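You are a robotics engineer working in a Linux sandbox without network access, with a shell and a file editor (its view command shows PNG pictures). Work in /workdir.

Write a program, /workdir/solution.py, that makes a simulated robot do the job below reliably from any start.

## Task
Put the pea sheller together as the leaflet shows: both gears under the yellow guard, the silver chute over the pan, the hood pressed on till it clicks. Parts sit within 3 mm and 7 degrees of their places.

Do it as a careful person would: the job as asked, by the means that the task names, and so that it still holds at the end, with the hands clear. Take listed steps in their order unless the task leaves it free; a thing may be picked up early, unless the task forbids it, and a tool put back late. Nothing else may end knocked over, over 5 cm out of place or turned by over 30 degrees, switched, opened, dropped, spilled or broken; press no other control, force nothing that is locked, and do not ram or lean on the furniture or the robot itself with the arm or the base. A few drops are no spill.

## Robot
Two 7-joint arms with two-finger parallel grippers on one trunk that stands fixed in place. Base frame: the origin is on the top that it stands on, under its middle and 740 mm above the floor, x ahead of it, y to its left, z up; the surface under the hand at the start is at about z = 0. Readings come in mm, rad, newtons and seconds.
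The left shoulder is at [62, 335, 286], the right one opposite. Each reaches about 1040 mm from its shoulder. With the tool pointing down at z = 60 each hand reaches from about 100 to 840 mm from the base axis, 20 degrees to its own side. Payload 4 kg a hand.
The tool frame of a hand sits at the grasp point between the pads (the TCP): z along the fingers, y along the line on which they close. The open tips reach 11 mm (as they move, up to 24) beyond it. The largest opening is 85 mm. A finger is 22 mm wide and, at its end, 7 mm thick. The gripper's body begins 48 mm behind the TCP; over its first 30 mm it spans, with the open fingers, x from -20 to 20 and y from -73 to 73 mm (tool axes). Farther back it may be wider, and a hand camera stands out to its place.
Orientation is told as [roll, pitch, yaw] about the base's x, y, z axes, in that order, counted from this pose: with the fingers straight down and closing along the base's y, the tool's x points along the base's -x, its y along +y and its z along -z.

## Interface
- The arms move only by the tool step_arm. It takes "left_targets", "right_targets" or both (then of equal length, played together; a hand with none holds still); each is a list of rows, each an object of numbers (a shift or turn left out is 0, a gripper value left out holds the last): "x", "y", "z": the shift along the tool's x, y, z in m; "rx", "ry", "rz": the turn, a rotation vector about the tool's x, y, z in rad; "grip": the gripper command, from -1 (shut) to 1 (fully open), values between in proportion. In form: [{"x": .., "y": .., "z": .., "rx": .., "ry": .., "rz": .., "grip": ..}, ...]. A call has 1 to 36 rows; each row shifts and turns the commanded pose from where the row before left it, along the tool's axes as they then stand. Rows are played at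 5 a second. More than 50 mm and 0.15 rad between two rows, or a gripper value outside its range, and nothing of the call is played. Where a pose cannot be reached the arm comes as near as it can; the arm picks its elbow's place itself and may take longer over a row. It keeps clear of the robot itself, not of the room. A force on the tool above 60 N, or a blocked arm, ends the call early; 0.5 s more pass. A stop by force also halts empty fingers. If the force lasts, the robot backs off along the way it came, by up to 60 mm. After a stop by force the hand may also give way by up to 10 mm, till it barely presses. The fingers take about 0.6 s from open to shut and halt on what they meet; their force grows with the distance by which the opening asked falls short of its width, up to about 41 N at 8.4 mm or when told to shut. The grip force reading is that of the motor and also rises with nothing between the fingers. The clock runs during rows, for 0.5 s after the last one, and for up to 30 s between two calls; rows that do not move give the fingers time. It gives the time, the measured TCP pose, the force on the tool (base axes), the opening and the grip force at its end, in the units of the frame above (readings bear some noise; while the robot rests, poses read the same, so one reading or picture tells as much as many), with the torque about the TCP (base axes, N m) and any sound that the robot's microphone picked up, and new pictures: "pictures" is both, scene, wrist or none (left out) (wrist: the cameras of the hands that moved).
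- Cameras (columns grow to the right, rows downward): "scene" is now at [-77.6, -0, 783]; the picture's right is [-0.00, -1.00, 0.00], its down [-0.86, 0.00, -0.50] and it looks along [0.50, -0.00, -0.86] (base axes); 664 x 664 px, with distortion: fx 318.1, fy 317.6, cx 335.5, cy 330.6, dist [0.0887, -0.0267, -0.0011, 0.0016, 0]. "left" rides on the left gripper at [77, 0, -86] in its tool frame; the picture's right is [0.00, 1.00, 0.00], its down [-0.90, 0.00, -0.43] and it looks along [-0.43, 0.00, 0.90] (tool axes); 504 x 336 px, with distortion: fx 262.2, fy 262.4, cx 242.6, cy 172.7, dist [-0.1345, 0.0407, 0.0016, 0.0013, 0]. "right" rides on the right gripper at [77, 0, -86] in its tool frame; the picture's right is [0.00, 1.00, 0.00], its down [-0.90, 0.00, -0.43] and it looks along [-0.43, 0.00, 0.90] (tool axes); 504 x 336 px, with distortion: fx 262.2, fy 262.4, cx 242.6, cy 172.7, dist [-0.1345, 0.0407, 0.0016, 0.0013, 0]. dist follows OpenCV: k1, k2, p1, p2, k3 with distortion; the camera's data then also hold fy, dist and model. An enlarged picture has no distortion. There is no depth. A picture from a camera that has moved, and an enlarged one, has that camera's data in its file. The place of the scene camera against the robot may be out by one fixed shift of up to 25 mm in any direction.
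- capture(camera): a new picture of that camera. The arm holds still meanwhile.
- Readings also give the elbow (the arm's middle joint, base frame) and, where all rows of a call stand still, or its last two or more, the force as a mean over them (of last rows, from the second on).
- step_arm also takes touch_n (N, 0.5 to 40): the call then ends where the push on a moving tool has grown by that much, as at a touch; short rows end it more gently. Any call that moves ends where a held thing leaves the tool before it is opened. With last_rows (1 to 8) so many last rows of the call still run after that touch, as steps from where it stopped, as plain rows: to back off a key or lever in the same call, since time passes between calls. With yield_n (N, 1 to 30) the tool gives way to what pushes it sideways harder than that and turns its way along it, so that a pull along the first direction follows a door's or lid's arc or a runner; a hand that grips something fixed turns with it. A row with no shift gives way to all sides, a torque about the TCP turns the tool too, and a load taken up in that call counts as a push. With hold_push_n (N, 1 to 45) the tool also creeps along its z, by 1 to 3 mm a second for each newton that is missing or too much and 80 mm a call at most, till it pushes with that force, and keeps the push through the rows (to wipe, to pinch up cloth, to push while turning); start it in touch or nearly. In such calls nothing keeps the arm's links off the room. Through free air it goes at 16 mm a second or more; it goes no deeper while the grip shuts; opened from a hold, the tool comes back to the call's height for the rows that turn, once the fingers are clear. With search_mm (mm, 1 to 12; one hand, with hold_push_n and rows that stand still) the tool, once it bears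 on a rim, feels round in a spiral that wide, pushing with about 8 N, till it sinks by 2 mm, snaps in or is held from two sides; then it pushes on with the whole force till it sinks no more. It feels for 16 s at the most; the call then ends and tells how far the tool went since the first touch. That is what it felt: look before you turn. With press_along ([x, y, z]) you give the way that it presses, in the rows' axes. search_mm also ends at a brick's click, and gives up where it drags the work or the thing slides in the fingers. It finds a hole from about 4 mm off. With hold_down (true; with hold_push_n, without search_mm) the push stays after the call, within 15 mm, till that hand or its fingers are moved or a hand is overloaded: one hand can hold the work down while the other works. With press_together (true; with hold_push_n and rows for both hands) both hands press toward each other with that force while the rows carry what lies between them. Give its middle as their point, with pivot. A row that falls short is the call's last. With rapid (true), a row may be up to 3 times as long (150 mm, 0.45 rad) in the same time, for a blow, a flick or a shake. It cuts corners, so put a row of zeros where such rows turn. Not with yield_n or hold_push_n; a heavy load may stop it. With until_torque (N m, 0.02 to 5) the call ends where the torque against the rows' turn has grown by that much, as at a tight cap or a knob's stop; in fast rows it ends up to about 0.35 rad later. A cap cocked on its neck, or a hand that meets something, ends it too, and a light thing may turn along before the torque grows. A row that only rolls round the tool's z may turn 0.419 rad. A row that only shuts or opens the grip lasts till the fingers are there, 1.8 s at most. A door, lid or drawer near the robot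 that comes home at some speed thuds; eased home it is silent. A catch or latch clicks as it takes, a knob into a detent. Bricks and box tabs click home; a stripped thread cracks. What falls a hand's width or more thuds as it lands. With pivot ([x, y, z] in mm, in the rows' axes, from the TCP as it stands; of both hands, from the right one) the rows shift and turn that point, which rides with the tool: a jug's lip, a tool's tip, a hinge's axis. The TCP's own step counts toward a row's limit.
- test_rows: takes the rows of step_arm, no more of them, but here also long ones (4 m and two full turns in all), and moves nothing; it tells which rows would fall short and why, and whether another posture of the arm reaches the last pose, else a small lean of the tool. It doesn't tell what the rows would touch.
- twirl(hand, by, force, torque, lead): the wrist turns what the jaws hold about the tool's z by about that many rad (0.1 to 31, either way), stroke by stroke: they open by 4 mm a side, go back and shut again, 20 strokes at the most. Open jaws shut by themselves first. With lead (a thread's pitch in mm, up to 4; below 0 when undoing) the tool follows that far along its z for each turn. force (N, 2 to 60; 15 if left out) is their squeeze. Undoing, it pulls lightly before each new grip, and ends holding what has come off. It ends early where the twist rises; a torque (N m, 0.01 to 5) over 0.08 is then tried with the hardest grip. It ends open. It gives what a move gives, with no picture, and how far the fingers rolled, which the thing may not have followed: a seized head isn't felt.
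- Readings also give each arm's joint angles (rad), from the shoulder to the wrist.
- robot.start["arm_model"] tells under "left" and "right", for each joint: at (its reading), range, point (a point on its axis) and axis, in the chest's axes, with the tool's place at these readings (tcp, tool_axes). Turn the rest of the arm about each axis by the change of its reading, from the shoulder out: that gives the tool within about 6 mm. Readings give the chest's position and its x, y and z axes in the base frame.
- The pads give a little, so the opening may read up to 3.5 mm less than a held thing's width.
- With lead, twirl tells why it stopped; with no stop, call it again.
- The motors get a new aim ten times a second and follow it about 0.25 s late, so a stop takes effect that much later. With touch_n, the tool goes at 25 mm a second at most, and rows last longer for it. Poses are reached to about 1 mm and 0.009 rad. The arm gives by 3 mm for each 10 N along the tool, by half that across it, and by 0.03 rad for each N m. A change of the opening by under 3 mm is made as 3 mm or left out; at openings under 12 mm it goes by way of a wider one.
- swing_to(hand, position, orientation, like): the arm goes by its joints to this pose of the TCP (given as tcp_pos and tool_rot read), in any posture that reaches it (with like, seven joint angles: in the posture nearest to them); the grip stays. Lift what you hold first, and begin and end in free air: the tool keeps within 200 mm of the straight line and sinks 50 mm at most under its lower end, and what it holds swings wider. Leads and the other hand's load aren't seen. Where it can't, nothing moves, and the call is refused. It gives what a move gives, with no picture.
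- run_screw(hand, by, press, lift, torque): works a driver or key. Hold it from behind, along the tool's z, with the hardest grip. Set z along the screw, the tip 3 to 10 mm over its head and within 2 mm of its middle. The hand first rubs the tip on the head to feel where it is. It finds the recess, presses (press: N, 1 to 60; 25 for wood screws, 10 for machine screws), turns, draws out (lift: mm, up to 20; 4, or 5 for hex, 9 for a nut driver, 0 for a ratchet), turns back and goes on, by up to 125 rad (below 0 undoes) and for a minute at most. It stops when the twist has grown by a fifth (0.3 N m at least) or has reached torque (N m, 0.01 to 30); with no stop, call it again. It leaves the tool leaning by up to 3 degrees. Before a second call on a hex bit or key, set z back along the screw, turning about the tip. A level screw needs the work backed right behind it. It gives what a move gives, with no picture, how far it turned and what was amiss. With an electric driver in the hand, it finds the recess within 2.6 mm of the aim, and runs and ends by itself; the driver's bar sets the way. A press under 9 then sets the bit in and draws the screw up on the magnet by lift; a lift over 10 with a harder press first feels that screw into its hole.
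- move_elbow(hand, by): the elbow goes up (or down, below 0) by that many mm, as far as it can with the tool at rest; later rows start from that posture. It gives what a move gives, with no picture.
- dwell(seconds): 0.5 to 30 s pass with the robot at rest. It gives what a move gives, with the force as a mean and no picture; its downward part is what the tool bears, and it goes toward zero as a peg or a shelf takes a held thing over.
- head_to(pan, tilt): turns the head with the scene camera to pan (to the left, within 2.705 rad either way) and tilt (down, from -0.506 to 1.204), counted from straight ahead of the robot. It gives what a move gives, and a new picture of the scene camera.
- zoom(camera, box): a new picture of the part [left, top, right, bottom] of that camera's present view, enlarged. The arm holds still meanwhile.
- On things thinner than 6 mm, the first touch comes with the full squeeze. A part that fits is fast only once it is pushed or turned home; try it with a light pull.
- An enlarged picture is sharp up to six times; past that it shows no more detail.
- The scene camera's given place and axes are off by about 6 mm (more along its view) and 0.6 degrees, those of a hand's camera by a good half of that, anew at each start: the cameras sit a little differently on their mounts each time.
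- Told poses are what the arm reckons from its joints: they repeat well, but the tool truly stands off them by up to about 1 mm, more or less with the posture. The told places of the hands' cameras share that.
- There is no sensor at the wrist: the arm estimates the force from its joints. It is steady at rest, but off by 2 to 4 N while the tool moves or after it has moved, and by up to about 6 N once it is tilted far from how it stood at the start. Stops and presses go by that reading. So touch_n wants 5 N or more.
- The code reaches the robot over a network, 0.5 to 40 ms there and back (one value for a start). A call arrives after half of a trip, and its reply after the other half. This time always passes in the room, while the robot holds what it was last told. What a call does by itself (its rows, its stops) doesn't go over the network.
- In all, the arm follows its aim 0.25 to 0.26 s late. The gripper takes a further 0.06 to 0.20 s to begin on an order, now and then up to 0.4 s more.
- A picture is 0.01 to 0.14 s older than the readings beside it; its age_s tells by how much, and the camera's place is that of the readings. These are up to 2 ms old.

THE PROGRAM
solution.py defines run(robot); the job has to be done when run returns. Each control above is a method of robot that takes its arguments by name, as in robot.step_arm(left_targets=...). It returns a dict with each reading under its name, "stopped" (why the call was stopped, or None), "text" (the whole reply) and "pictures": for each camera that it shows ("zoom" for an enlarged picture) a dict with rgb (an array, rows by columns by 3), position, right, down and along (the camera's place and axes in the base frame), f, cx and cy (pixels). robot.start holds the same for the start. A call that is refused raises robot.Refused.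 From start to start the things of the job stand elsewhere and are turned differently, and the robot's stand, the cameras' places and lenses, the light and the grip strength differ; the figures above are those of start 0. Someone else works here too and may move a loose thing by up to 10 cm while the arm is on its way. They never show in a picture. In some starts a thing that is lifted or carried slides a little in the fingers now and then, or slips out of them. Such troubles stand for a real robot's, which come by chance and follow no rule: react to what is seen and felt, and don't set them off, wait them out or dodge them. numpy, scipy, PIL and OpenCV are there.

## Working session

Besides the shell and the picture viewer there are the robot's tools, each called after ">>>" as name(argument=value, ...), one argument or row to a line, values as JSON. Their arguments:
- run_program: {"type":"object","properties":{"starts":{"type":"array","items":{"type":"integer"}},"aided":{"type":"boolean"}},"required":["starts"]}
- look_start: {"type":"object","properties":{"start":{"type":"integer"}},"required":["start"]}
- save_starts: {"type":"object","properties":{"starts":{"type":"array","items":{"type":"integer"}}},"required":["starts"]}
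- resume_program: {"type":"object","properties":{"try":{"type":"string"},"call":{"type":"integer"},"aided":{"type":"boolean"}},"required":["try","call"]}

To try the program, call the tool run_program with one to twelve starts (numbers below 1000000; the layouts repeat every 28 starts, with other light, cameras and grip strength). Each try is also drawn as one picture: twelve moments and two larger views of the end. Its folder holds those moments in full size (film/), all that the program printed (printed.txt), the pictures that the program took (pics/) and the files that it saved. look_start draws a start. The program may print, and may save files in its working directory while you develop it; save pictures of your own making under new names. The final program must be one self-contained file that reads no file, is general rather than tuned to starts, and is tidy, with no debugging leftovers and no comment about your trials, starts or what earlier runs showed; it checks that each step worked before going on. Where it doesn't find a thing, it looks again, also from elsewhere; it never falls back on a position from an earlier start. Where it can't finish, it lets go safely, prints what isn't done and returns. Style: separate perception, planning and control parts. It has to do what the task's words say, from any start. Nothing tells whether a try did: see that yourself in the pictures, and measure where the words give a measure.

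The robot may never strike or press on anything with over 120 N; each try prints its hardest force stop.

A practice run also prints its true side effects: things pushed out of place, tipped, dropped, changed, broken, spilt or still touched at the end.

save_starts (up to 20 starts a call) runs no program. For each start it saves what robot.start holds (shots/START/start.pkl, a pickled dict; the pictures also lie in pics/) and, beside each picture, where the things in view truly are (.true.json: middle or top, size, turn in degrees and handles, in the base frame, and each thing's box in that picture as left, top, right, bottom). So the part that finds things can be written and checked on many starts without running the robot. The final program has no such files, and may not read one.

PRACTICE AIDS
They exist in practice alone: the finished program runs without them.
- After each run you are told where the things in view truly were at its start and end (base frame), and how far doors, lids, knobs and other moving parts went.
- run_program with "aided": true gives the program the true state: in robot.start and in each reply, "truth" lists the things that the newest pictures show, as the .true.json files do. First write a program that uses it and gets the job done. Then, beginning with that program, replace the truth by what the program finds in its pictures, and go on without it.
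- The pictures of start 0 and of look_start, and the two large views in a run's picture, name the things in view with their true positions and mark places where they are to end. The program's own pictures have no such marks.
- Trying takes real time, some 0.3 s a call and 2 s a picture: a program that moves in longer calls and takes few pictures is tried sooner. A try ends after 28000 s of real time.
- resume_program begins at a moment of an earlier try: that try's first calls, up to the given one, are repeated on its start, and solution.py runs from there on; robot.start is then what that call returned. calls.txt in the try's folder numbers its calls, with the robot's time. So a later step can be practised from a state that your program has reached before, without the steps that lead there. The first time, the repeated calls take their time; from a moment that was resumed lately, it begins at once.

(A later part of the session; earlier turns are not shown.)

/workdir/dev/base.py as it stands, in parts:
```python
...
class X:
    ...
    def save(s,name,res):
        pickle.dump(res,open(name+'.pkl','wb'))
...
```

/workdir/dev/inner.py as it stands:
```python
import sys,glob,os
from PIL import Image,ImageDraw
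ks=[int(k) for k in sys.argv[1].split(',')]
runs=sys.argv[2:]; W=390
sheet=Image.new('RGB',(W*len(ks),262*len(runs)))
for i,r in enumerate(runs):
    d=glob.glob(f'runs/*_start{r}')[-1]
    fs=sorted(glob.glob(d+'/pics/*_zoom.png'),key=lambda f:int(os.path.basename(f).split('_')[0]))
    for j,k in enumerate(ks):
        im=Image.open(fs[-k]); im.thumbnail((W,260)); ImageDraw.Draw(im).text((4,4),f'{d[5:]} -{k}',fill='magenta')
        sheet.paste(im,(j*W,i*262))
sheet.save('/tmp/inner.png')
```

View /tmp/inner.png

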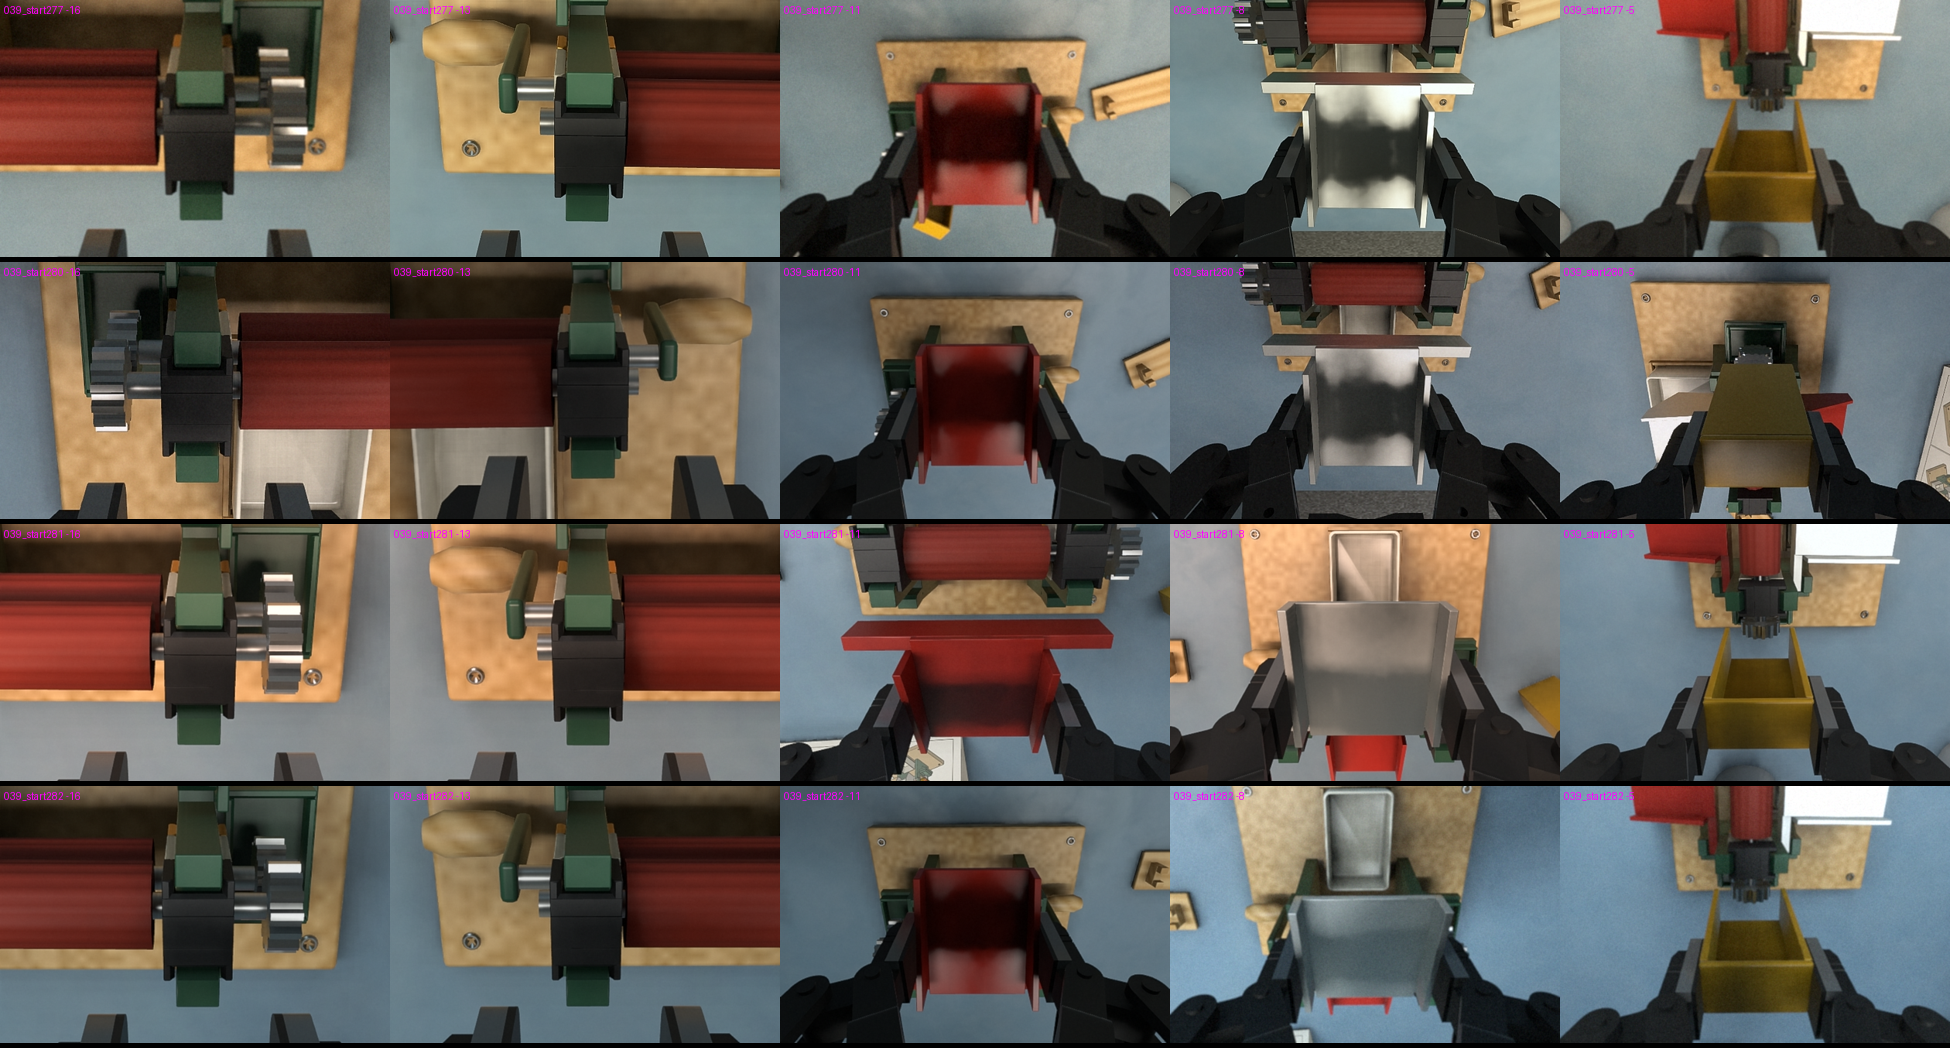

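>>> run_program(
  starts=[284,285,286,287,288,289,290,291],
)

```text
start 284: the program ran to its end; ended at 509 s after 326 calls; force stops 0; side effects: none; picture: runs/040_start284/film.png
truly, at the start (base frame, mm): pea pan middle [419.0, -225.0, 17.0], turned 165.0 degrees; bronze bearing middle [501.0, 61.0, 7.0], turned -74.0 degrees; bronze bearing middle [326.0, -145.0, 7.0], turned 91.0 degrees; nylon bearing middle [215.0, -16.0, 13.0], turned -54.0 degrees; nylon bearing middle [228.0, -198.0, 13.0], turned -17.0 degrees; pressure block middle [288.0, 121.0, 10.0], turned 58.0 degrees; pressure block middle [240.0, 182.0, 10.0], turned 104.0 degrees; crank roller middle [863.0, -196.0, 11.0], turned 19.0 degrees; plain roller middle [676.0, -235.0, 13.0], turned -152.0 degrees; feed chute middle [16.0, -110.0, 23.0], turned -20.0 degrees; hull chute middle [381.0, 174.0, 18.0], turned -48.0 degrees; gear guard middle [611.0, 117.0, 38.0], turned 51.0 degrees; roller hood middle [860.0, 71.0, 16.0], turned -176.0 degrees
truly, at the end (base frame, mm): pea pan middle [490.0, -98.0, 35.0], turned -180.0 degrees; bronze bearing middle [536.0, -30.0, 93.0], turned 0.0 degrees; bronze bearing middle [444.0, -30.0, 93.0], turned 180.0 degrees; nylon bearing middle [444.0, -30.0, 113.0], turned 0.0 degrees; nylon bearing middle [536.0, -30.0, 113.0], turned 0.0 degrees; pressure block middle [444.0, -30.0, 137.0], turned 0.0 degrees; pressure block middle [536.0, -30.0, 137.0], turned -180.0 degrees; crank roller middle [507.0, -30.0, 74.0], turned 0.0 degrees; plain roller middle [482.0, -30.0, 126.0], turned 0.0 degrees; feed chute middle [490.0, -85.0, 107.0], turned 0.0 degrees; hull chute middle [490.0, 25.0, 102.0], turned 0.0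 degrees; gear guard middle [419.0, -30.0, 110.0], turned 0.0 degrees; roller hood middle [490.0, -30.0, 154.0], turned -180.0 degrees
The pea sheller is put together, and its hood has clicked.

start 285: the program ran to its end; ended at 929 s after 533 calls; force stops 0; side effects: none; picture: runs/040_start285/film.png
truly, at the start (base frame, mm): pea pan middle [521.0, -265.0, 17.0], turned -128.0 degrees; bronze bearing middle [326.0, 176.0, 7.0], turned 47.0 degrees; bronze bearing middle [309.0, 7.0, 7.0], turned -179.0 degrees; nylon bearing middle [516.0, 135.0, 13.0], turned 1.0 degrees; nylon bearing middle [225.0, -106.0, 13.0], turned -125.0 degrees; pressure block middle [569.0, 162.0, 10.0], turned -13.0 degrees; pressure block middle [178.0, 30.0, 10.0], turned -19.0 degrees; crank roller middle [845.0, -247.0, 11.0], turned 18.0 degrees; plain roller middle [756.0, 79.0, 13.0], turned 155.0 degrees; feed chute middle [357.0, -233.0, 23.0], turned 105.0 degrees; hull chute middle [172.0, 175.0, 18.0], turned 22.0 degrees; gear guard middle [397.0, 66.0, 38.0], turned 67.0 degrees; roller hood middle [909.0, -11.0, 16.0], turned 32.0 degrees
truly, at the end (base frame, mm): pea pan middle [490.0, -97.0, 35.0], turned 180.0 degrees; bronze bearing middle [536.0, -30.0, 93.0], turned 0.0 degrees; bronze bearing middle [444.0, -30.0, 93.0], turned 180.0 degrees; nylon bearing middle [444.0, -30.0, 113.0], turned 0.0 degrees; pressure block middle [536.0, -30.0, 137.0], turned 0.0 degrees; crank roller middle [508.0, -30.0, 74.0], turned 0.0 degrees; plain roller middle [482.0, -30.0, 126.0], turned 0.0 degrees; feed chute middle [490.0, -85.0, 107.0], turned 0.0 degrees; hull chute middle [490.0, 25.0, 102.0], turned 0.0 degrees; gear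 guard middle [418.0, -30.0, 110.0], turned 0.0 degrees; roller hood middle [490.0, -30.0, 154.0], turned 0.0 degrees
Setback: the nylon bearing slipped out of the fingers.
Setback: the pressure block slipped out of the fingers.
The pea sheller is put together, and its hood has clicked.

start 286: the program ran to its end; ended at 626 s after 399 calls; force stops 0; side effects: none; picture: runs/040_start286/film.png
truly, at the start (base frame, mm): pea pan middle [498.0, -290.0, 17.0], turned -84.0 degrees; bronze bearing middle [170.0, -44.0, 7.0], turned -110.0 degrees; bronze bearing middle [474.0, -204.0, 7.0], turned -156.0 degrees; nylon bearing middle [183.0, -206.0, 13.0], turned 82.0 degrees; nylon bearing middle [468.0, 152.0, 13.0], turned 126.0 degrees; pressure block middle [193.0, 162.0, 10.0], turned 127.0 degrees; pressure block middle [324.0, -190.0, 10.0], turned 38.0 degrees; crank roller middle [760.0, -95.0, 11.0], turned -1.0 degrees; plain roller middle [453.0, 61.0, 13.0], turned -2.0 degrees; feed chute middle [51.0, -190.0, 23.0], turned -77.0 degrees; hull chute middle [314.0, -24.0, 18.0], turned -162.0 degrees; gear guard middle [196.0, -97.0, 38.0], turned 106.0 degrees; roller hood middle [751.0, -309.0, 16.0], turned 150.0 degrees
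truly, at the end (base frame, mm): pea pan middle [490.0, -98.0, 35.0], turned 0.0 degrees; bronze bearing middle [444.0, -30.0, 93.0], turned 180.0 degrees; nylon bearing middle [444.0, -30.0, 113.0], turned -180.0 degrees; pressure block middle [444.0, -30.0, 137.0], turned 0.0 degrees; crank roller middle [508.0, -30.0, 74.0], turned 0.0 degrees; plain roller middle [482.0, -30.0, 126.0], turned 0.0 degrees; feed chute middle [490.0, -85.0, 107.0], turned 0.0 degrees; hull chute middle [490.0, 25.0, 102.0], turned 0.0 degrees; gear guard middle [418.0, -30.0, 110.0], turned 0.0 degrees; roller hood middle [490.0, -30.0, 154.0], turned 180.0 degrees
Setback: the bronze bearing slipped out of the fingers.
Setback: the plain roller slipped out of the fingers.
The pea sheller is put together, and its hood has clicked.

start 287: the program ran to its end; ended at 506 s after 322 calls; force stops 0; side effects: none; picture: runs/040_start287/film.png
truly, at the start (base frame, mm): pea pan middle [459.0, -239.0, 17.0], turned 3.0 degrees; bronze bearing middle [353.0, 21.0, 7.0], turned 75.0 degrees; bronze bearing middle [237.0, 30.0, 7.0], turned 88.0 degrees; nylon bearing middle [285.0, 247.0, 13.0], turned -132.0 degrees; nylon bearing middle [456.0, -52.0, 13.0], turned 139.0 degrees; pressure block middle [319.0, 169.0, 10.0], turned 77.0 degrees; pressure block middle [388.0, 164.0, 10.0], turned -54.0 degrees; crank roller middle [216.0, -404.0, 11.0], turned -81.0 degrees; plain roller middle [383.0, -395.0, 18.0], turned -173.0 degrees; feed chute middle [106.0, 210.0, 23.0], turned -54.0 degrees; hull chute middle [388.0, 240.0, 18.0], turned -174.0 degrees; gear guard middle [522.0, 92.0, 38.0], turned 10.0 degrees; roller hood middle [466.0, -504.0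, 16.0], turned -84.0 degrees; roller rest middle [324.0, -381.0, 14.0], turned -86.0 degrees
truly, at the end (base frame, mm): pea pan middle [251.0, -140.0, 35.0], turned 90.0 degrees; bronze bearing middle [320.0, -186.0, 93.0], turned 90.0 degrees; bronze bearing middle [320.0, -94.0, 93.0], turned 90.0 degrees; nylon bearing middle [320.0, -186.0, 113.0], turned -90.0 degrees; nylon bearing middle [320.0, -94.0, 113.0], turned 90.0 degrees; pressure block middle [320.0, -94.0, 137.0], turned 90.0 degrees; pressure block middle [320.0, -186.0, 137.0], turned -90.0 degrees; crank roller middle [319.0, -158.0, 74.0], turned -90.0 degrees; plain roller middle [320.0, -131.0, 126.0], turned -90.0 degrees; feed chute middle [265.0, -141.0, 107.0], turned -90.0 degrees; hull chute middle [375.0, -140.0, 102.0], turned -90.0 degrees; gear guard middle [320.0, -69.0, 110.0], turned -90.0 degrees; roller hood middle [320.0, -140.0, 154.0], turned -90.0 degrees
The pea sheller is put together, and its hood has clicked.

start 288: the program ran to its end; ended at 591 s after 353 calls; force stops 0; side effects: none; picture: runs/040_start288/film.png
truly, at the start (base frame, mm): pea pan middle [760.0, -273.0, 17.0], turned 33.0 degrees; bronze bearing middle [318.0, -99.0, 7.0], turned -75.0 degrees; bronze bearing middle [290.0, -258.0, 7.0], turned -5.0 degrees; nylon bearing middle [333.0, 148.0, 13.0], turned 36.0 degrees; nylon bearing middle [485.0, 158.0, 13.0], turned -100.0 degrees; pressure block middle [254.0, -128.0, 10.0], turned 6.0 degrees; pressure block middle [364.0, -210.0, 10.0], turned -91.0 degrees; crank roller middle [854.0, -118.0, 11.0], turned -1.0 degrees; plain roller middle [730.0, 66.0, 13.0], turned 160.0 degrees; feed chute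 middle [99.0, -182.0, 23.0], turned 11.0 degrees; hull chute middle [164.0, 192.0, 18.0], turned 52.0 degrees; gear guard middle [485.0, -181.0, 38.0], turned 156.0 degrees; roller hood middle [915.0, 97.0, 16.0], turned 13.0 degrees
truly, at the end (base frame, mm): pea pan middle [490.0, -99.0, 35.0], turned -180.0 degrees; bronze bearing middle [444.0, -30.0, 93.0], turned 0.0 degrees; bronze bearing middle [536.0, -30.0, 93.0], turned 0.0 degrees; nylon bearing middle [444.0, -30.0, 113.0], turned 0.0 degrees; nylon bearing middle [536.0, -30.0, 113.0], turned 180.0 degrees; pressure block middle [444.0, -30.0, 137.0], turned -1.0 degrees; pressure block middle [536.0, -30.0, 137.0], turned 179.0 degrees; crank roller middle [506.0, -30.0, 74.0], turned 0.0 degrees; plain roller middle [481.0, -30.0, 126.0], turned 0.0 degrees; feed chute middle [490.0, -85.0, 107.0], turned 0.0 degrees; hull chute middle [489.0, 25.0, 102.0], turned 0.0 degrees; gear guard middle [418.0, -30.0, 110.0], turned 0.0 degrees; roller hood middle [490.0, -30.0, 154.0], turned 0.0 degrees
Setback: the fingers did not close on the nylon bearing.
The pea sheller is put together, and its hood has clicked.

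start 289: the program ran to its end; ended at 533 s after 339 calls; force stops 0; side effects: none; picture: runs/040_start289/film.png
truly, at the start (base frame, mm): pea pan middle [741.0, 96.0, 17.0], turned -28.0 degrees; bronze bearing middle [453.0, 159.0, 7.0], turned 157.0 degrees; bronze bearing middle [285.0, -84.0, 7.0], turned -90.0 degrees; nylon bearing middle [307.0, 183.0, 13.0], turned 15.0 degrees; nylon bearing middle [341.0, 32.0, 13.0], turned 7.0 degrees; pressure block middle [141.0, 132.0, 10.0], turned 62.0 degrees; pressure block middle [324.0, -19.0, 10.0], turned -131.0 degrees; crank roller middle [772.0, -252.0, 11.0], turned -27.0 degrees; plain roller middle [642.0, -25.0, 13.0], turned -95.0 degrees; feed chute middle [200.0, -112.0, 23.0], turned 105.0 degrees; hull chute middle [179.0, 33.0, 18.0], turned -98.0 degrees; gear guard middle [379.0, -177.0, 38.0], turned -59.0 degrees; roller hood middle [893.0, -41.0, 16.0], turned -55.0 degrees
truly, at the end (base frame, mm): pea pan middle [490.0, -98.0, 35.0], turned 0.0 degrees; bronze bearing middle [444.0, -30.0, 93.0], turned -180.0 degrees; bronze bearing middle [536.0, -30.0, 93.0], turned 0.0 degrees; nylon bearing middle [536.0, -30.0, 113.0], turned 0.0 degrees; nylon bearing middle [444.0, -30.0, 113.0], turned 0.0 degrees; pressure block middle [444.0, -30.0, 137.0], turned -180.0 degrees; crank roller middle [507.0, -30.0, 74.0], turned 0.0 degrees; plain roller middle [482.0, -31.0, 126.0], turned 0.0 degrees; feed chute middle [490.0, -85.0, 107.0], turned 0.0 degrees; hull chute middle [490.0, 25.0, 102.0], turned 0.0 degrees; gear guard middle [419.0, -30.0, 110.0], turned 0.0 degrees; roller hood middle [490.0, -30.0, 154.0], turned -180.0 degrees
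Setback: the fingers did not close on the hood.
The pea sheller is put together, and its hood has clicked.

start 290: the program ran to its end; ended at 606 s after 383 calls; force stops 0; side effects: none; picture: runs/040_start290/film.png
truly, at the start (base frame, mm): pea pan middle [551.0, -242.0, 17.0], turned -46.0 degrees; bronze bearing middle [325.0, 68.0, 7.0], turned 128.0 degrees; bronze bearing middle [126.0, 84.0, 7.0], turned -106.0 degrees; nylon bearing middle [198.0, 100.0, 13.0], turned 22.0 degrees; nylon bearing middle [30.0, -228.0, 13.0], turned -113.0 degrees; pressure block middle [293.0, 4.0, 10.0], turned 111.0 degrees; pressure block middle [123.0, -175.0, 10.0], turned -1.0 degrees; crank roller middle [755.0, -193.0, 11.0], turned -9.0 degrees; plain roller middle [634.0, 67.0, 13.0], turned 149.0 degrees; feed chute middle [369.0, -235.0, 23.0], turned -91.0 degrees; hull chute middle [182.0, -45.0, 18.0], turned 2.0 degrees; gear guard middle [490.0, 128.0, 38.0], turned -57.0 degrees; roller hood middle [998.0, -75.0, 16.0], turned -70.0 degrees; leaflet middle [694.0, 292.0, 133.0], turned -1.0 degrees; roller rest middle [740.0, -10.0, 14.0], turned 0.0 degrees
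truly, at the end (base frame, mm): pea pan middle [491.0, -97.0, 35.0], turned 0.0 degrees; bronze bearing middle [536.0, -30.0, 93.0], turned -180.0 degrees; nylon bearing middle [536.0, -30.0, 113.0], turned -180.0 degrees; crank roller middle [506.0, -30.0, 74.0], turned 0.0 degrees; plain roller middle [482.0, -30.0, 126.0], turned 0.0 degrees; feed chute middle [491.0, -85.0, 107.0], turned 0.0 degrees; hull chute middle [490.0, 25.0, 102.0], turned 0.0 degrees; gear guard middle [419.0, -30.0, 110.0], turned 0.0 degrees; roller hood middle [490.0, -30.0, 154.0], turned 180.0 degrees
Setback: the hull chute slipped out of the fingers.
The pea sheller is put together, and its hood has clicked.

start 291: the program ran to its end; ended at 508 s after 309 calls; force stops 0; side effects: none; picture: runs/040_start291/film.png
truly, at the start (base frame, mm): pea pan middle [678.0, 106.0, 17.0], turned -105.0 degrees; bronze bearing middle [513.0, -319.0, 7.0], turned 21.0 degrees; bronze bearing middle [328.0, 59.0, 7.0], turned -35.0 degrees; nylon bearing middle [195.0, -130.0, 13.0], turned 71.0 degrees; nylon bearing middle [137.0, -74.0, 13.0], turned -171.0 degrees; pressure block middle [492.0, -263.0, 10.0], turned 162.0 degrees; pressure block middle [270.0, -173.0, 10.0], turned 12.0 degrees; crank roller middle [744.0, -121.0, 11.0], turned -16.0 degrees; plain roller middle [450.0, 92.0, 13.0], turned -150.0 degrees; feed chute middle [257.0, -23.0, 23.0], turned 84.0 degrees; hull chute middle [121.0, 87.0, 18.0], turned 34.0 degrees; gear guard middle [264.0, 114.0, 38.0], turned 24.0 degrees; roller hood middle [888.0, 50.0, 16.0], turned 142.0 degrees
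truly, at the end (base frame, mm): pea pan middle [491.0, -98.0, 35.0], turned -180.0 degrees; bronze bearing middle [444.0, -30.0, 93.0], turned 0.0 degrees; bronze bearing middle [536.0, -30.0, 93.0], turned 0.0 degrees; pressure block middle [444.0, -30.0, 137.0], turned 180.0 degrees; pressure block middle [536.0, -30.0, 137.0], turned 1.0 degrees; crank roller middle [508.0, -30.0, 74.0], turned 0.0 degrees; plain roller middle [481.0, -30.0, 126.0], turned 0.0 degrees; feed chute middle [481.0, -89.0, 106.0], turned 3.0 degrees; hull chute middle [490.0, 25.0, 102.0], turned 0.0 degrees; gear guard middle [418.0, -30.0, 110.0], turned 0.0 degrees; roller hood middle [490.0, -30.0, 154.0], turned -180.0 degrees
The pea sheller is put together, and its hood has clicked.
```

```bash
cd /workdir; python dev/inner.py 9,8,7,5,2 291 289; tail -75 runs/040_start291/calls.txt | tr '\n' ';'; grep -n "def check_seat" -A32 src/60_job.py; grep -n "def holds" -A14 src/40_planning.py; grep -n "def locate_seated" -A22 src/30_perception.py
```

```text
235 357.7 s step_arm;236 357.7 s zoom;237 358.1 s test_rows;238 359.1 s step_arm;239 362.4 s step_arm;240 362.4 s zoom;241 363.1 s test_rows;242 364.0 s step_arm;243 367.5 s step_arm;244 368.6 s step_arm;245 370.0 s step_arm;246 370.0 s test_rows;247 374.5 s step_arm;248 374.6 s zoom;249 377.5 s step_arm;250 381.5 s step_arm;251 382.8 s step_arm;252 400.7 s step_arm;253 401.4 s swing_to;254 415.1 s step_arm;255 416.0 s step_arm;256 417.9 s step_arm;257 418.0 s zoom;258 419.6 s test_rows;259 421.1 s step_arm;260 421.1 s zoom;261 423.0 s test_rows;262 423.0 s test_rows;263 425.5 s step_arm;264 428.3 s swing_to;265 429.5 s step_arm;266 432.6 s step_arm;267 432.6 s zoom;268 433.1 s test_rows;269 434.0 s step_arm;270 437.5 s step_arm;271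 438.6 s step_arm;272 439.9 s step_arm;273 440.0 s test_rows;274 443.1 s step_arm;275 443.2 s zoom;276 445.7 s step_arm;277 450.4 s step_arm;278 452.3 s step_arm;279 454.2 s step_arm;280 454.2 s zoom;281 456.9 s test_rows;282 457.9 s step_arm;283 463.3 s step_arm;284 463.4 s zoom;285 464.0 s test_rows;286 464.9 s step_arm;287 468.6 s step_arm;288 469.7 s step_arm;289 471.0 s step_arm;290 471.1 s test_rows;291 475.9 s step_arm;292 475.9 s zoom;293 477.7 s step_arm;294 479.1 s step_arm;295 480.5 s step_arm;296 482.0 s step_arm;297 482.0 s zoom;298 484.1 s step_arm;299 484.1 s test_rows;300 486.1 s step_arm;301 488.7 s step_arm;302 491.6 s step_arm;303 494.6 s step_arm;304 497.5 s step_arm;305 499.4 s step_arm;306 500.7 s step_arm;307 500.8 s test_rows;308 504.9 s step_arm;309 507.5 s swing_to;291:    def check_seat(self, arm, step):
292-        """Whether a part that was felt to go home is in its seat; one that is plainly caught above it counts as
293-        loose again. The first look is from where the hand is."""
294-        seat, shape = self.bench.seat(step), step.kind.shape
295-        for from_here in (True, False):
296-            if not from_here:
297-                self.face(arm, apply(seat, thinned(shape.points, 150)))
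298-            seen = locate_seated(self.cameras.close_up(arm, apply(seat, shape.verts), 20), step.kind, seat)
299-            if self.bench.holds(step, seen.pose, 4.5) and seen.score > SURE - .08:
300-                break
301-        else:
302-            if seen.score > SURE + .15:
303-                self.bench.add(step.kind, seen.pose, astray=True)
304-                return False
305-        self.bench.fill(step)
306-        return True
307-
308-    def doubt(self, arm, thing):
309-        """Forget a thing that wasn't as it was seen. If it lay astray, or has misled before, look all round there."""
310-        again = any(kind is thing.kind and np.linalg.norm(spot - thing.centre) < 25 for kind, spot in self.mirages)
311-        self.bench.loose.remove(thing)
312-        self.mirages.append((thing.kind, thing.centre))
313-        if again or thing.astray:
314-            self.hunt(arm, thing, [thing.kind])
315-
316-    def hunt(self, arm, body, kinds):
317-        """Look from all sides for missing parts of these kinds, lying in any way round where a body is or was, and
318-        then whether the parts that only stand in a low rim have been knocked out of it."""
319-        centre, height = np.r_[body.pose[:2, 3], 72], 95 if body is self.bench.frame else body.centre[2]
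320-        views = [self.cameras.in_detail(arm, middle, 140) for middle in self.circle(arm, body, height, 310)]
321-        if len(views) < 2:
322-            return
323-        for kind in kinds:
170:    def holds(self, step, at, slack=2.8):
171-        """Whether a step's part counts as seated at a pose. A roller may have rolled any way."""
172-        off, middle = inverse(self.seat(step)) @ at, step.kind.shape.middle
173-        if step.kind in (CRANK, PLAIN):
174-            askew = np.arccos(np.clip(off[0, 0], -1, 1))
175-        else:
176-            askew = min(angle_between(off, twin) for twin in step.kind.twins)
177-        return askew < .1 and np.linalg.norm(apply(off, middle) - middle) < slack
178-
179-    def fill(self, step):
180-        self.seated.append(Thing(step.kind.shape, self.seat(step), kind=step.kind))
181-
182-    def unseat(self, step, at):
183-        self.seated.remove(self.sitter(step))
184-        self.add(step.kind, at, astray=True)
514:def locate_seated(view, kind, seat):
515-    """Look for a part at its seat or, if it isn't plainly there, caught above it. A crank may still be swinging."""
516-    shape = PLAIN.shape if kind is CRANK else kind.shape
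517-    spread = np.array([1, 1, 1, .02, .02, .02])
518-    home = refine(view, shape, seat, spread, 2)
519-    caught = locate(view, shape, [shifted(seat, Z * height) for height in range(4, 65, 4)], 3, spread)
520-    if home.score < CLEAR and shape is not PLAIN.shape:
521-        caught = max(caught, locate(view, shape, cocked_poses(shape, seat), 3, 2 * spread), key=score_of)
522-    return caught if caught.score > home.score + .15 else home
523-
524-
525-@functools.cache
526-def aspects(shape):
527-    """Directions all round a shape and, for each, what shows from there: points on edges, the edges' directions,
528-    and points in the shape's own colour. The points count from its middle."""
529-    heights, angles = np.linspace(-.995, .995, 200), 2.4 * np.arange(200)
530-    directions = np.c_[np.c_[np.cos(angles), np.sin(angles)] * np.sqrt(1 - heights ** 2)[:, None], heights]
531-    table = []
532-    for eye in shape.middle + 280 * directions:
533-        (points, tangents), (skin, paints) = shape.edges_seen(eye, 400), shape.skin_seen(eye, 100)
534-        skin = np.vstack([skin[paints == shape.paint], shape.middle])
535-        table.append([rows[np.linspace(0, len(rows) - 1, count).astype(int)]
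536-                      for rows, count in ((points - shape.middle, 72), (tangents, 72), (skin - shape.middle, 24))])
```

View /tmp/inner.png

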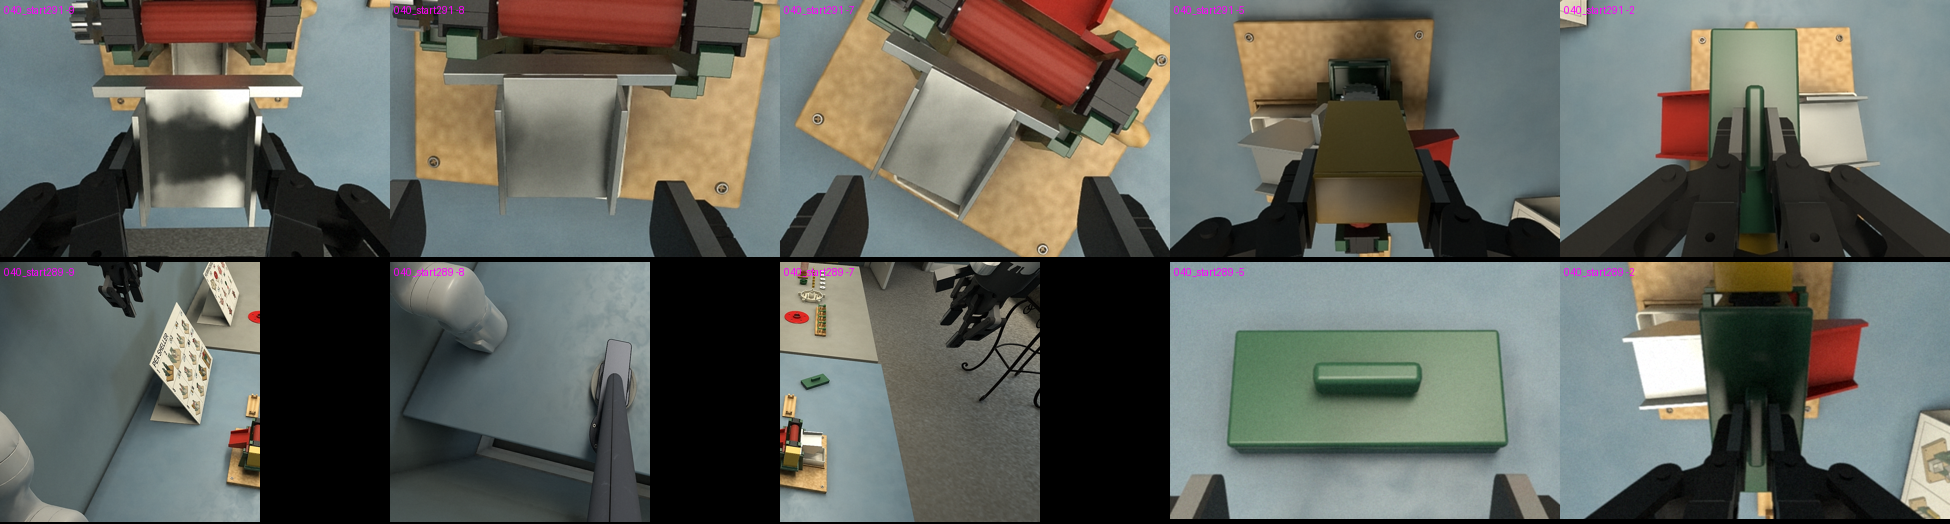

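```bash
cd /workdir; grep -n "def probe" -B22 -A32 src/50_control.py; grep -n "^FEED" -B32 -A14 src/20_kit.py | sed -n 1,60p; grep -n "def draw_chute" -A22 src/20_kit.py;  grep -n "def draw_frame" -A45 src/20_kit.py; ls runs/040_start291/pics | tail -20 | tr '\n' ' '
```

```text
133-            self.blocked = True
134-        return unhindered and gap_between(arm.tool, waypoints[-1]) < 6 and angle_between(arm.tool, waypoints[-1]) < .05
135-
136-    def swing(self, arm, tool, joints):
137-        """Go by the joints to a pose, in the posture nearest to these joint angles."""
138-        angles = Rotation.from_matrix(tool[:3, :3] @ TOOL_DOWN.T).as_euler('xyz')
139-        with contextlib.suppress(Setback):
140-            reply = self.call('swing_to', hand=arm.name, position=(tool[:3, 3] - arm.bias).tolist(),
141-                              orientation=angles.tolist(), like=joints.tolist())
142-            arm.sent_to(arm.tool if reply['stopped'] else tool)
143-
144-    def feel(self, arm, goal, stride, touch):
145-        """Go slowly to a pose, and stop if the push on the tool grows by 'touch' newtons."""
146-        return self.play(arm, between(arm.aim, goal, stride), touch_n=touch)
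147-
148-    def set_jaws(self, arm, width):
149-        self.call('step_arm', **{f'{arm.name}_targets': [{'grip': float(np.clip(width / 42.5 - 1, -1, 1))}]})
150-
151-    def open_to(self, arm, width):
152-        if abs(arm.width - width) > 3:
153-            self.set_jaws(arm, width)
154-
155:    def probe(self, arm):
156-        """With a part caught on a rim, feel round in a spiral until it sinks. A spiral that runs out leaves the
157-        commanded pose off the tool, so the arm is then told to be where it is."""
158-        reply = self.call('step_arm', **{f'{arm.name}_targets': [{'z': 0.0}] * 5}, hold_push_n=12, search_mm=4,
159-                          press_along=(-arm.tool[2, :3]).tolist())
160-        arm.sent_to(arm.tool)
161-        if not reply['stopped']:
162-            self.swing(arm, arm.tool, arm.joints)
163-
164-    def press(self, arm, newtons):
165-        """Push along the tool with that force. The arm gives, so the commanded pose then lies well past the tool."""
166-        self.call('step_arm', **{f'{arm.name}_targets': [{'z': 0.0}] * 12}, hold_push_n=newtons)
167-        arm.sent_to(arm.tool)
168-
169-    def heard_click(self):
170-        return 'click' in self.heard or 'snap' in self.heard
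171-
172-
173-class Cameras:
174-    """Takes enlarged pictures, with each camera's pose corrected by what has been learnt of its error."""
175-
176-    def __init__(self, rig, bench):
177-        self.rig, self.bench = rig, bench
178-        self.lenses = rig.robot.start['pictures']
179-        self.errors = {name: np.eye(4) for name in self.lenses}
180-
181-    def frame_of(self, name, camera, points):
182-        """The box in a camera's plain picture that holds these points."""
183-        lens = self.lenses[name]
184-        local = apply(inverse(camera @ self.errors[name]), points)
185-        flat = np.clip(local[:, :2] / np.maximum(local[:, 2:], 1), -1.1, 1.1)
186-        squared = np.sum(flat ** 2, axis=1, keepdims=True)
187-        first, second = lens.get('dist', (0, 0))[:2]
193-
194-
195-def bar_pinches(y):
196-    """The ways to hold a chute by an end of its bar."""
197-    return [Pinch((43 * s, y, 8.8), axis, width, (5,), cost=cost)
198-            for axis, width, cost in ((Y, 5.9, 3), (Z, 17.6, 3.5)) for s in SIDES]
199-
200-
201-SKEWS = (0, .2, .4)
202-END_TO_END = Pinch((0, 0, 0), X, 68, (-5.5,), cost=2.5, radial=True)
203-QUARTER_ROLLS = tuple(pose(rotation=turn(X * k * np.pi / 2)) for k in range(4))
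204-
205-FRAME = Kind('frame', draw_frame(), downs=(-Z,))
206-LEAFLET = Kind('leaflet', draw_leaflet(), downs=(-Z,))
207-REST = Kind('roller rest', draw_rest(), twins=(np.eye(4), HALF_TURN), downs=(-Z,))
208-PAN = Kind('pea pan', draw_pan(), 1,
209-           (Pinch((0, 0, 22), X, 57, (8, 1), (0, 15, 30)), Pinch((0, 0, 17), Z, 33.9, (-14,), (0, 25), cost=2),
210-            *(Pinch((0, 42.8 * s, 22), Y, 1.7, (4,), cost=3) for s in SIDES),
211-            *(Pinch((27.7 * s, 0, 22), X, 1.7, (4,), cost=3) for s in SIDES)),
212-           (np.eye(4), HALF_TURN), squeeze=5)
213-BRONZE = block_kind('bronze bearing', 'bronze', 14, True, False, 3.8)
214-NYLON = block_kind('nylon bearing', 'white', 27, True, True, -1.5)
215-PRESSURE = block_kind('pressure block', 'black', 19.9, False, True, .5)
216-CRANK = Kind('crank roller', draw_roller(True), 1,
217-             (*(Pinch((0, 0, 0), axis, 26, (8, 3), (0, 20), SKEWS[:2]) for axis in (Z, Y)), END_TO_END),
218-             downs=(unit(-Y - .082 * Z), unit(Y - .082 * Z)))
219-PLAIN = Kind('plain roller', draw_roller(False), 1,
220-             (Pinch((-8, 0, 0), Y, 26, (8, 3), (0, 16), SKEWS), END_TO_END), QUARTER_ROLLS, downs=(-Z,))
221-HULL = Kind('hull chute',
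222-            draw_chute('red', (-31.45, -25.6), [(-31.45, 20.4), (-31.45, 17.6), (31.5, 0), (31.5, 3.2)],
223-                       [(-25.4, 0), (-25.4, 35.5), (31.5, 14.4), (31.5, 0)]),
224-            1, (Pinch((0, 0, 14), X, 56, (7, -5), (0, 12)), *bar_pinches(-28.5)))
225:FEED = Kind('feed chute',
226-            draw_chute('silver', (25.25, 31.2), [(31.2, 20.7), (31.2, 17.6), (-31.5, 28.8), (-31.5, 31.7)],
227-                       [(25.2, 0), (25.2, 35.7), (-31.5, 45.6), (-31.5, 30.8), (-16.7, 0)]),
228-            1, (Pinch((0, 0, 23), X, 56, (7, -3), (0, 12)), *bar_pinches(28.2)))
229-GUARD = Kind('gear guard', draw_guard(), 1,
230-             (Pinch((0, 0, 58), Y, 41.7, (7,), (0, 8)), Pinch((0, 0, 64), X, 23.7, (9,), (0, 10), cost=2)), squeeze=6)
231-HOOD = Kind('hood', draw_hood(), 1,
232-            (Pinch((0, 0, 23), Y, 10.1, (4.8,), (0, 10), SKEWS), Pinch((0, 0, 23), X, 44, (4.8,), cost=1.5),
233-             Pinch((0, 0, 8), Y, 52.4, (5,), (0, 35), cost=2.5),
234-             *(Pinch((35 * s, 22 * t, 7.7), Z, 15.45, (9,), cost=2.5) for s in SIDES for t in SIDES),
235-             *(Pinch((0, 24.15 * s, 4), Y, 3.9, (4.5,), (0, 12), cost=3.5) for s in SIDES)),
236-            (np.eye(4), HALF_TURN), squeeze=12)
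237-PARTS = (HOOD, CRANK, HULL, PLAIN, GUARD, BRONZE, PAN, FEED, NYLON, PRESSURE)
238-
239-
51:def draw_chute(paint, bar, floor, wall):
52-    return Shape([box((-51.4, 51.4), bar, (0, 17.6)), Prism(0, floor, -25.1, 25.1)]
53-                 + [Prism(0, wall, s * 25.1, s * 28) for s in SIDES], 2, paint)
54-
55-
56-def draw_roller(crank):
57-    prisms = [rod(12.9, -34, 34), rod(11.9, -76, -66.9, paint='silver'),
58-              rod(4, -66.9, 66.5 if crank else 59, paint='silver')]
59-    if crank:
60-        prisms += [box((66.5, 72.3), (-6, 6), (-59.2, 6.7), 'green'), rod(8.5, 73.6, 107.5, (0, -53.4), paint='shade')]
61-    return Shape(prisms, 2, 'red')
62-
63-
64-def draw_pan():
65-    def octagon(x, y, cut):
66-        half = [(-x, y - cut), (cut - x, y), (x - cut, y), (x, y - cut)]
67-        return np.vstack([half, flipped(half, -1, -1)])
68-    outer, inner = octagon(28.5, 43.6, 3), octagon(26.85, 41.95, 2)
69-    walls = [Prism(2, [outer[k - 1], outer[k], inner[k], inner[k - 1]], 1, 33.9) for k in range(8)]
70-    return Shape([Prism(2, inner, 0, 1.6), *walls], 2, 'white', filleted=True)
71-
72-
73-def draw_guard():
24:def draw_frame():
25-    prisms = [box((-114, 114), (-124.2, 73.8), (0, 17.3)),
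26-              *rim((-29.3, 29.3), (-112.6, -23.9), (17.3, 24), 3.75, 1.1),
27-              box((-88.8, -52), (-27, 27), (63.7, 72), 'shade'),
28-              *rim((-84, -59.3), (-21.4, 21.4), (72, 80), 2.95, 1.25, 'shade')]
29-    post = [(11.1, 85.6), (21.9, 85.6), (21.9, 146.7), (13.5, 146.7), (11.1, 142.6)]
30-    pocket = [(29.1, 85.6), (37, 85.6), (37, 105.6), (31, 105.6), (29.1, 102.7)]
31-    stop = [(52, 79.4), (55.9, 79.4), (55.9, 101.5), (52.6, 101.5), (52, 100)]
32-    for s in SIDES:
33-        prisms.append(Prism(0, [(-46, 17.3), (46, 17.3), (37, 85.6), (-37, 85.6)], s * 40.1, s * 52, paint='shade'))
34-        for t in SIDES:
35-            prisms += [Prism(0, flipped(post, t), s * 40.1, s * 52, paint='shade'),
36-                       Prism(0, flipped(pocket, t), s * 40.1, s * 52, paint='shade'),
37-                       Prism(1, flipped(stop, s), t * 21.9, t * 35.9, paint='shade')]
38-    return Shape(prisms, 2.5, 'wood')
39-
40-
41-def draw_block(paint, height, groove_above, groove_below):
42-    cheek = [(9.54, 0), (10.64, 1.26), (10.64, height - 1.26), (9.54, height)]
43-    cheek += [(5.98, height), (4.45, height - 1.63)] if groove_above else [(4.45, height)]
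44-    cheek += [(4.45, 1.63), (5.98, 0)] if groove_below else [(4.45, 0)]
45-    flange = [(6.48, 1.93), (7.7, 0), (9.44, 0), (9.44, height), (7.7, height), (6.48, height - 1.93)]
46-    return Shape([box((-9.44, 9.44), (-4.45, 4.45), (4.46 * groove_below, height - 4.46 * groove_above))]
47-                 + [Prism(0, flipped(cheek, s), -9.44, 9.44) for s in SIDES]
48-                 + [Prism(1, flipped(flange, t), s * 9.54, s * 14.33) for s in SIDES for t in SIDES], 1, paint)
49-
50-
51-def draw_chute(paint, bar, floor, wall):
52-    return Shape([box((-51.4, 51.4), bar, (0, 17.6)), Prism(0, floor, -25.1, 25.1)]
53-                 + [Prism(0, wall, s * 25.1, s * 28) for s in SIDES], 2, paint)
54-
55-
56-def draw_roller(crank):
57-    prisms = [rod(12.9, -34, 34), rod(11.9, -76, -66.9, paint='silver'),
58-              rod(4, -66.9, 66.5 if crank else 59, paint='silver')]
59-    if crank:
60-        prisms += [box((66.5, 72.3), (-6, 6), (-59.2, 6.7), 'green'), rod(8.5, 73.6, 107.5, (0, -53.4), paint='shade')]
61-    return Shape(prisms, 2, 'red')
62-
63-
64-def draw_pan():
65-    def octagon(x, y, cut):
66-        half = [(-x, y - cut), (cut - x, y), (x - cut, y), (x, y - cut)]
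67-        return np.vstack([half, flipped(half, -1, -1)])
68-    outer, inner = octagon(28.5, 43.6, 3), octagon(26.85, 41.95, 2)
69-    walls = [Prism(2, [outer[k - 1], outer[k], inner[k], inner[k - 1]], 1, 33.9) for k in range(8)]
277_zoom.json 277_zoom.png 285_zoom.json 285_zoom.png 296_zoom.json 296_zoom.png 299_zoom.json 299_zoom.png 306_zoom.json 306_zoom.png 315_zoom.json 315_zoom.png 320_zoom.json 320_zoom.png 325_zoom.json 325_zoom.png 333_zoom.json 333_zoom.png 338_zoom.json 338_zoom.png 
```

```bash
cd /workdir; python - <<'E'
import glob,os
from PIL import Image
fs=sorted(glob.glob('runs/040_start291/pics/*_zoom.png'),key=lambda f:int(os.path.basename(f).split('_')[0]))
print(fs[-9:-6]); ims=[Image.open(f) for f in fs[-9:-7]]; print([i.size for i in ims])
s=Image.new('RGB',(1900,640))
for k,i in enumerate(ims): s.paste(i.resize((950,int(950*i.size[1]/i.size[0])),Image.LANCZOS),(950*k,0))
s.save('/tmp/a.png')
E
```

```text
['runs/040_start291/pics/285_zoom.png', 'runs/040_start291/pics/296_zoom.png', 'runs/040_start291/pics/299_zoom.png']
[(504, 332), (504, 332)]
```

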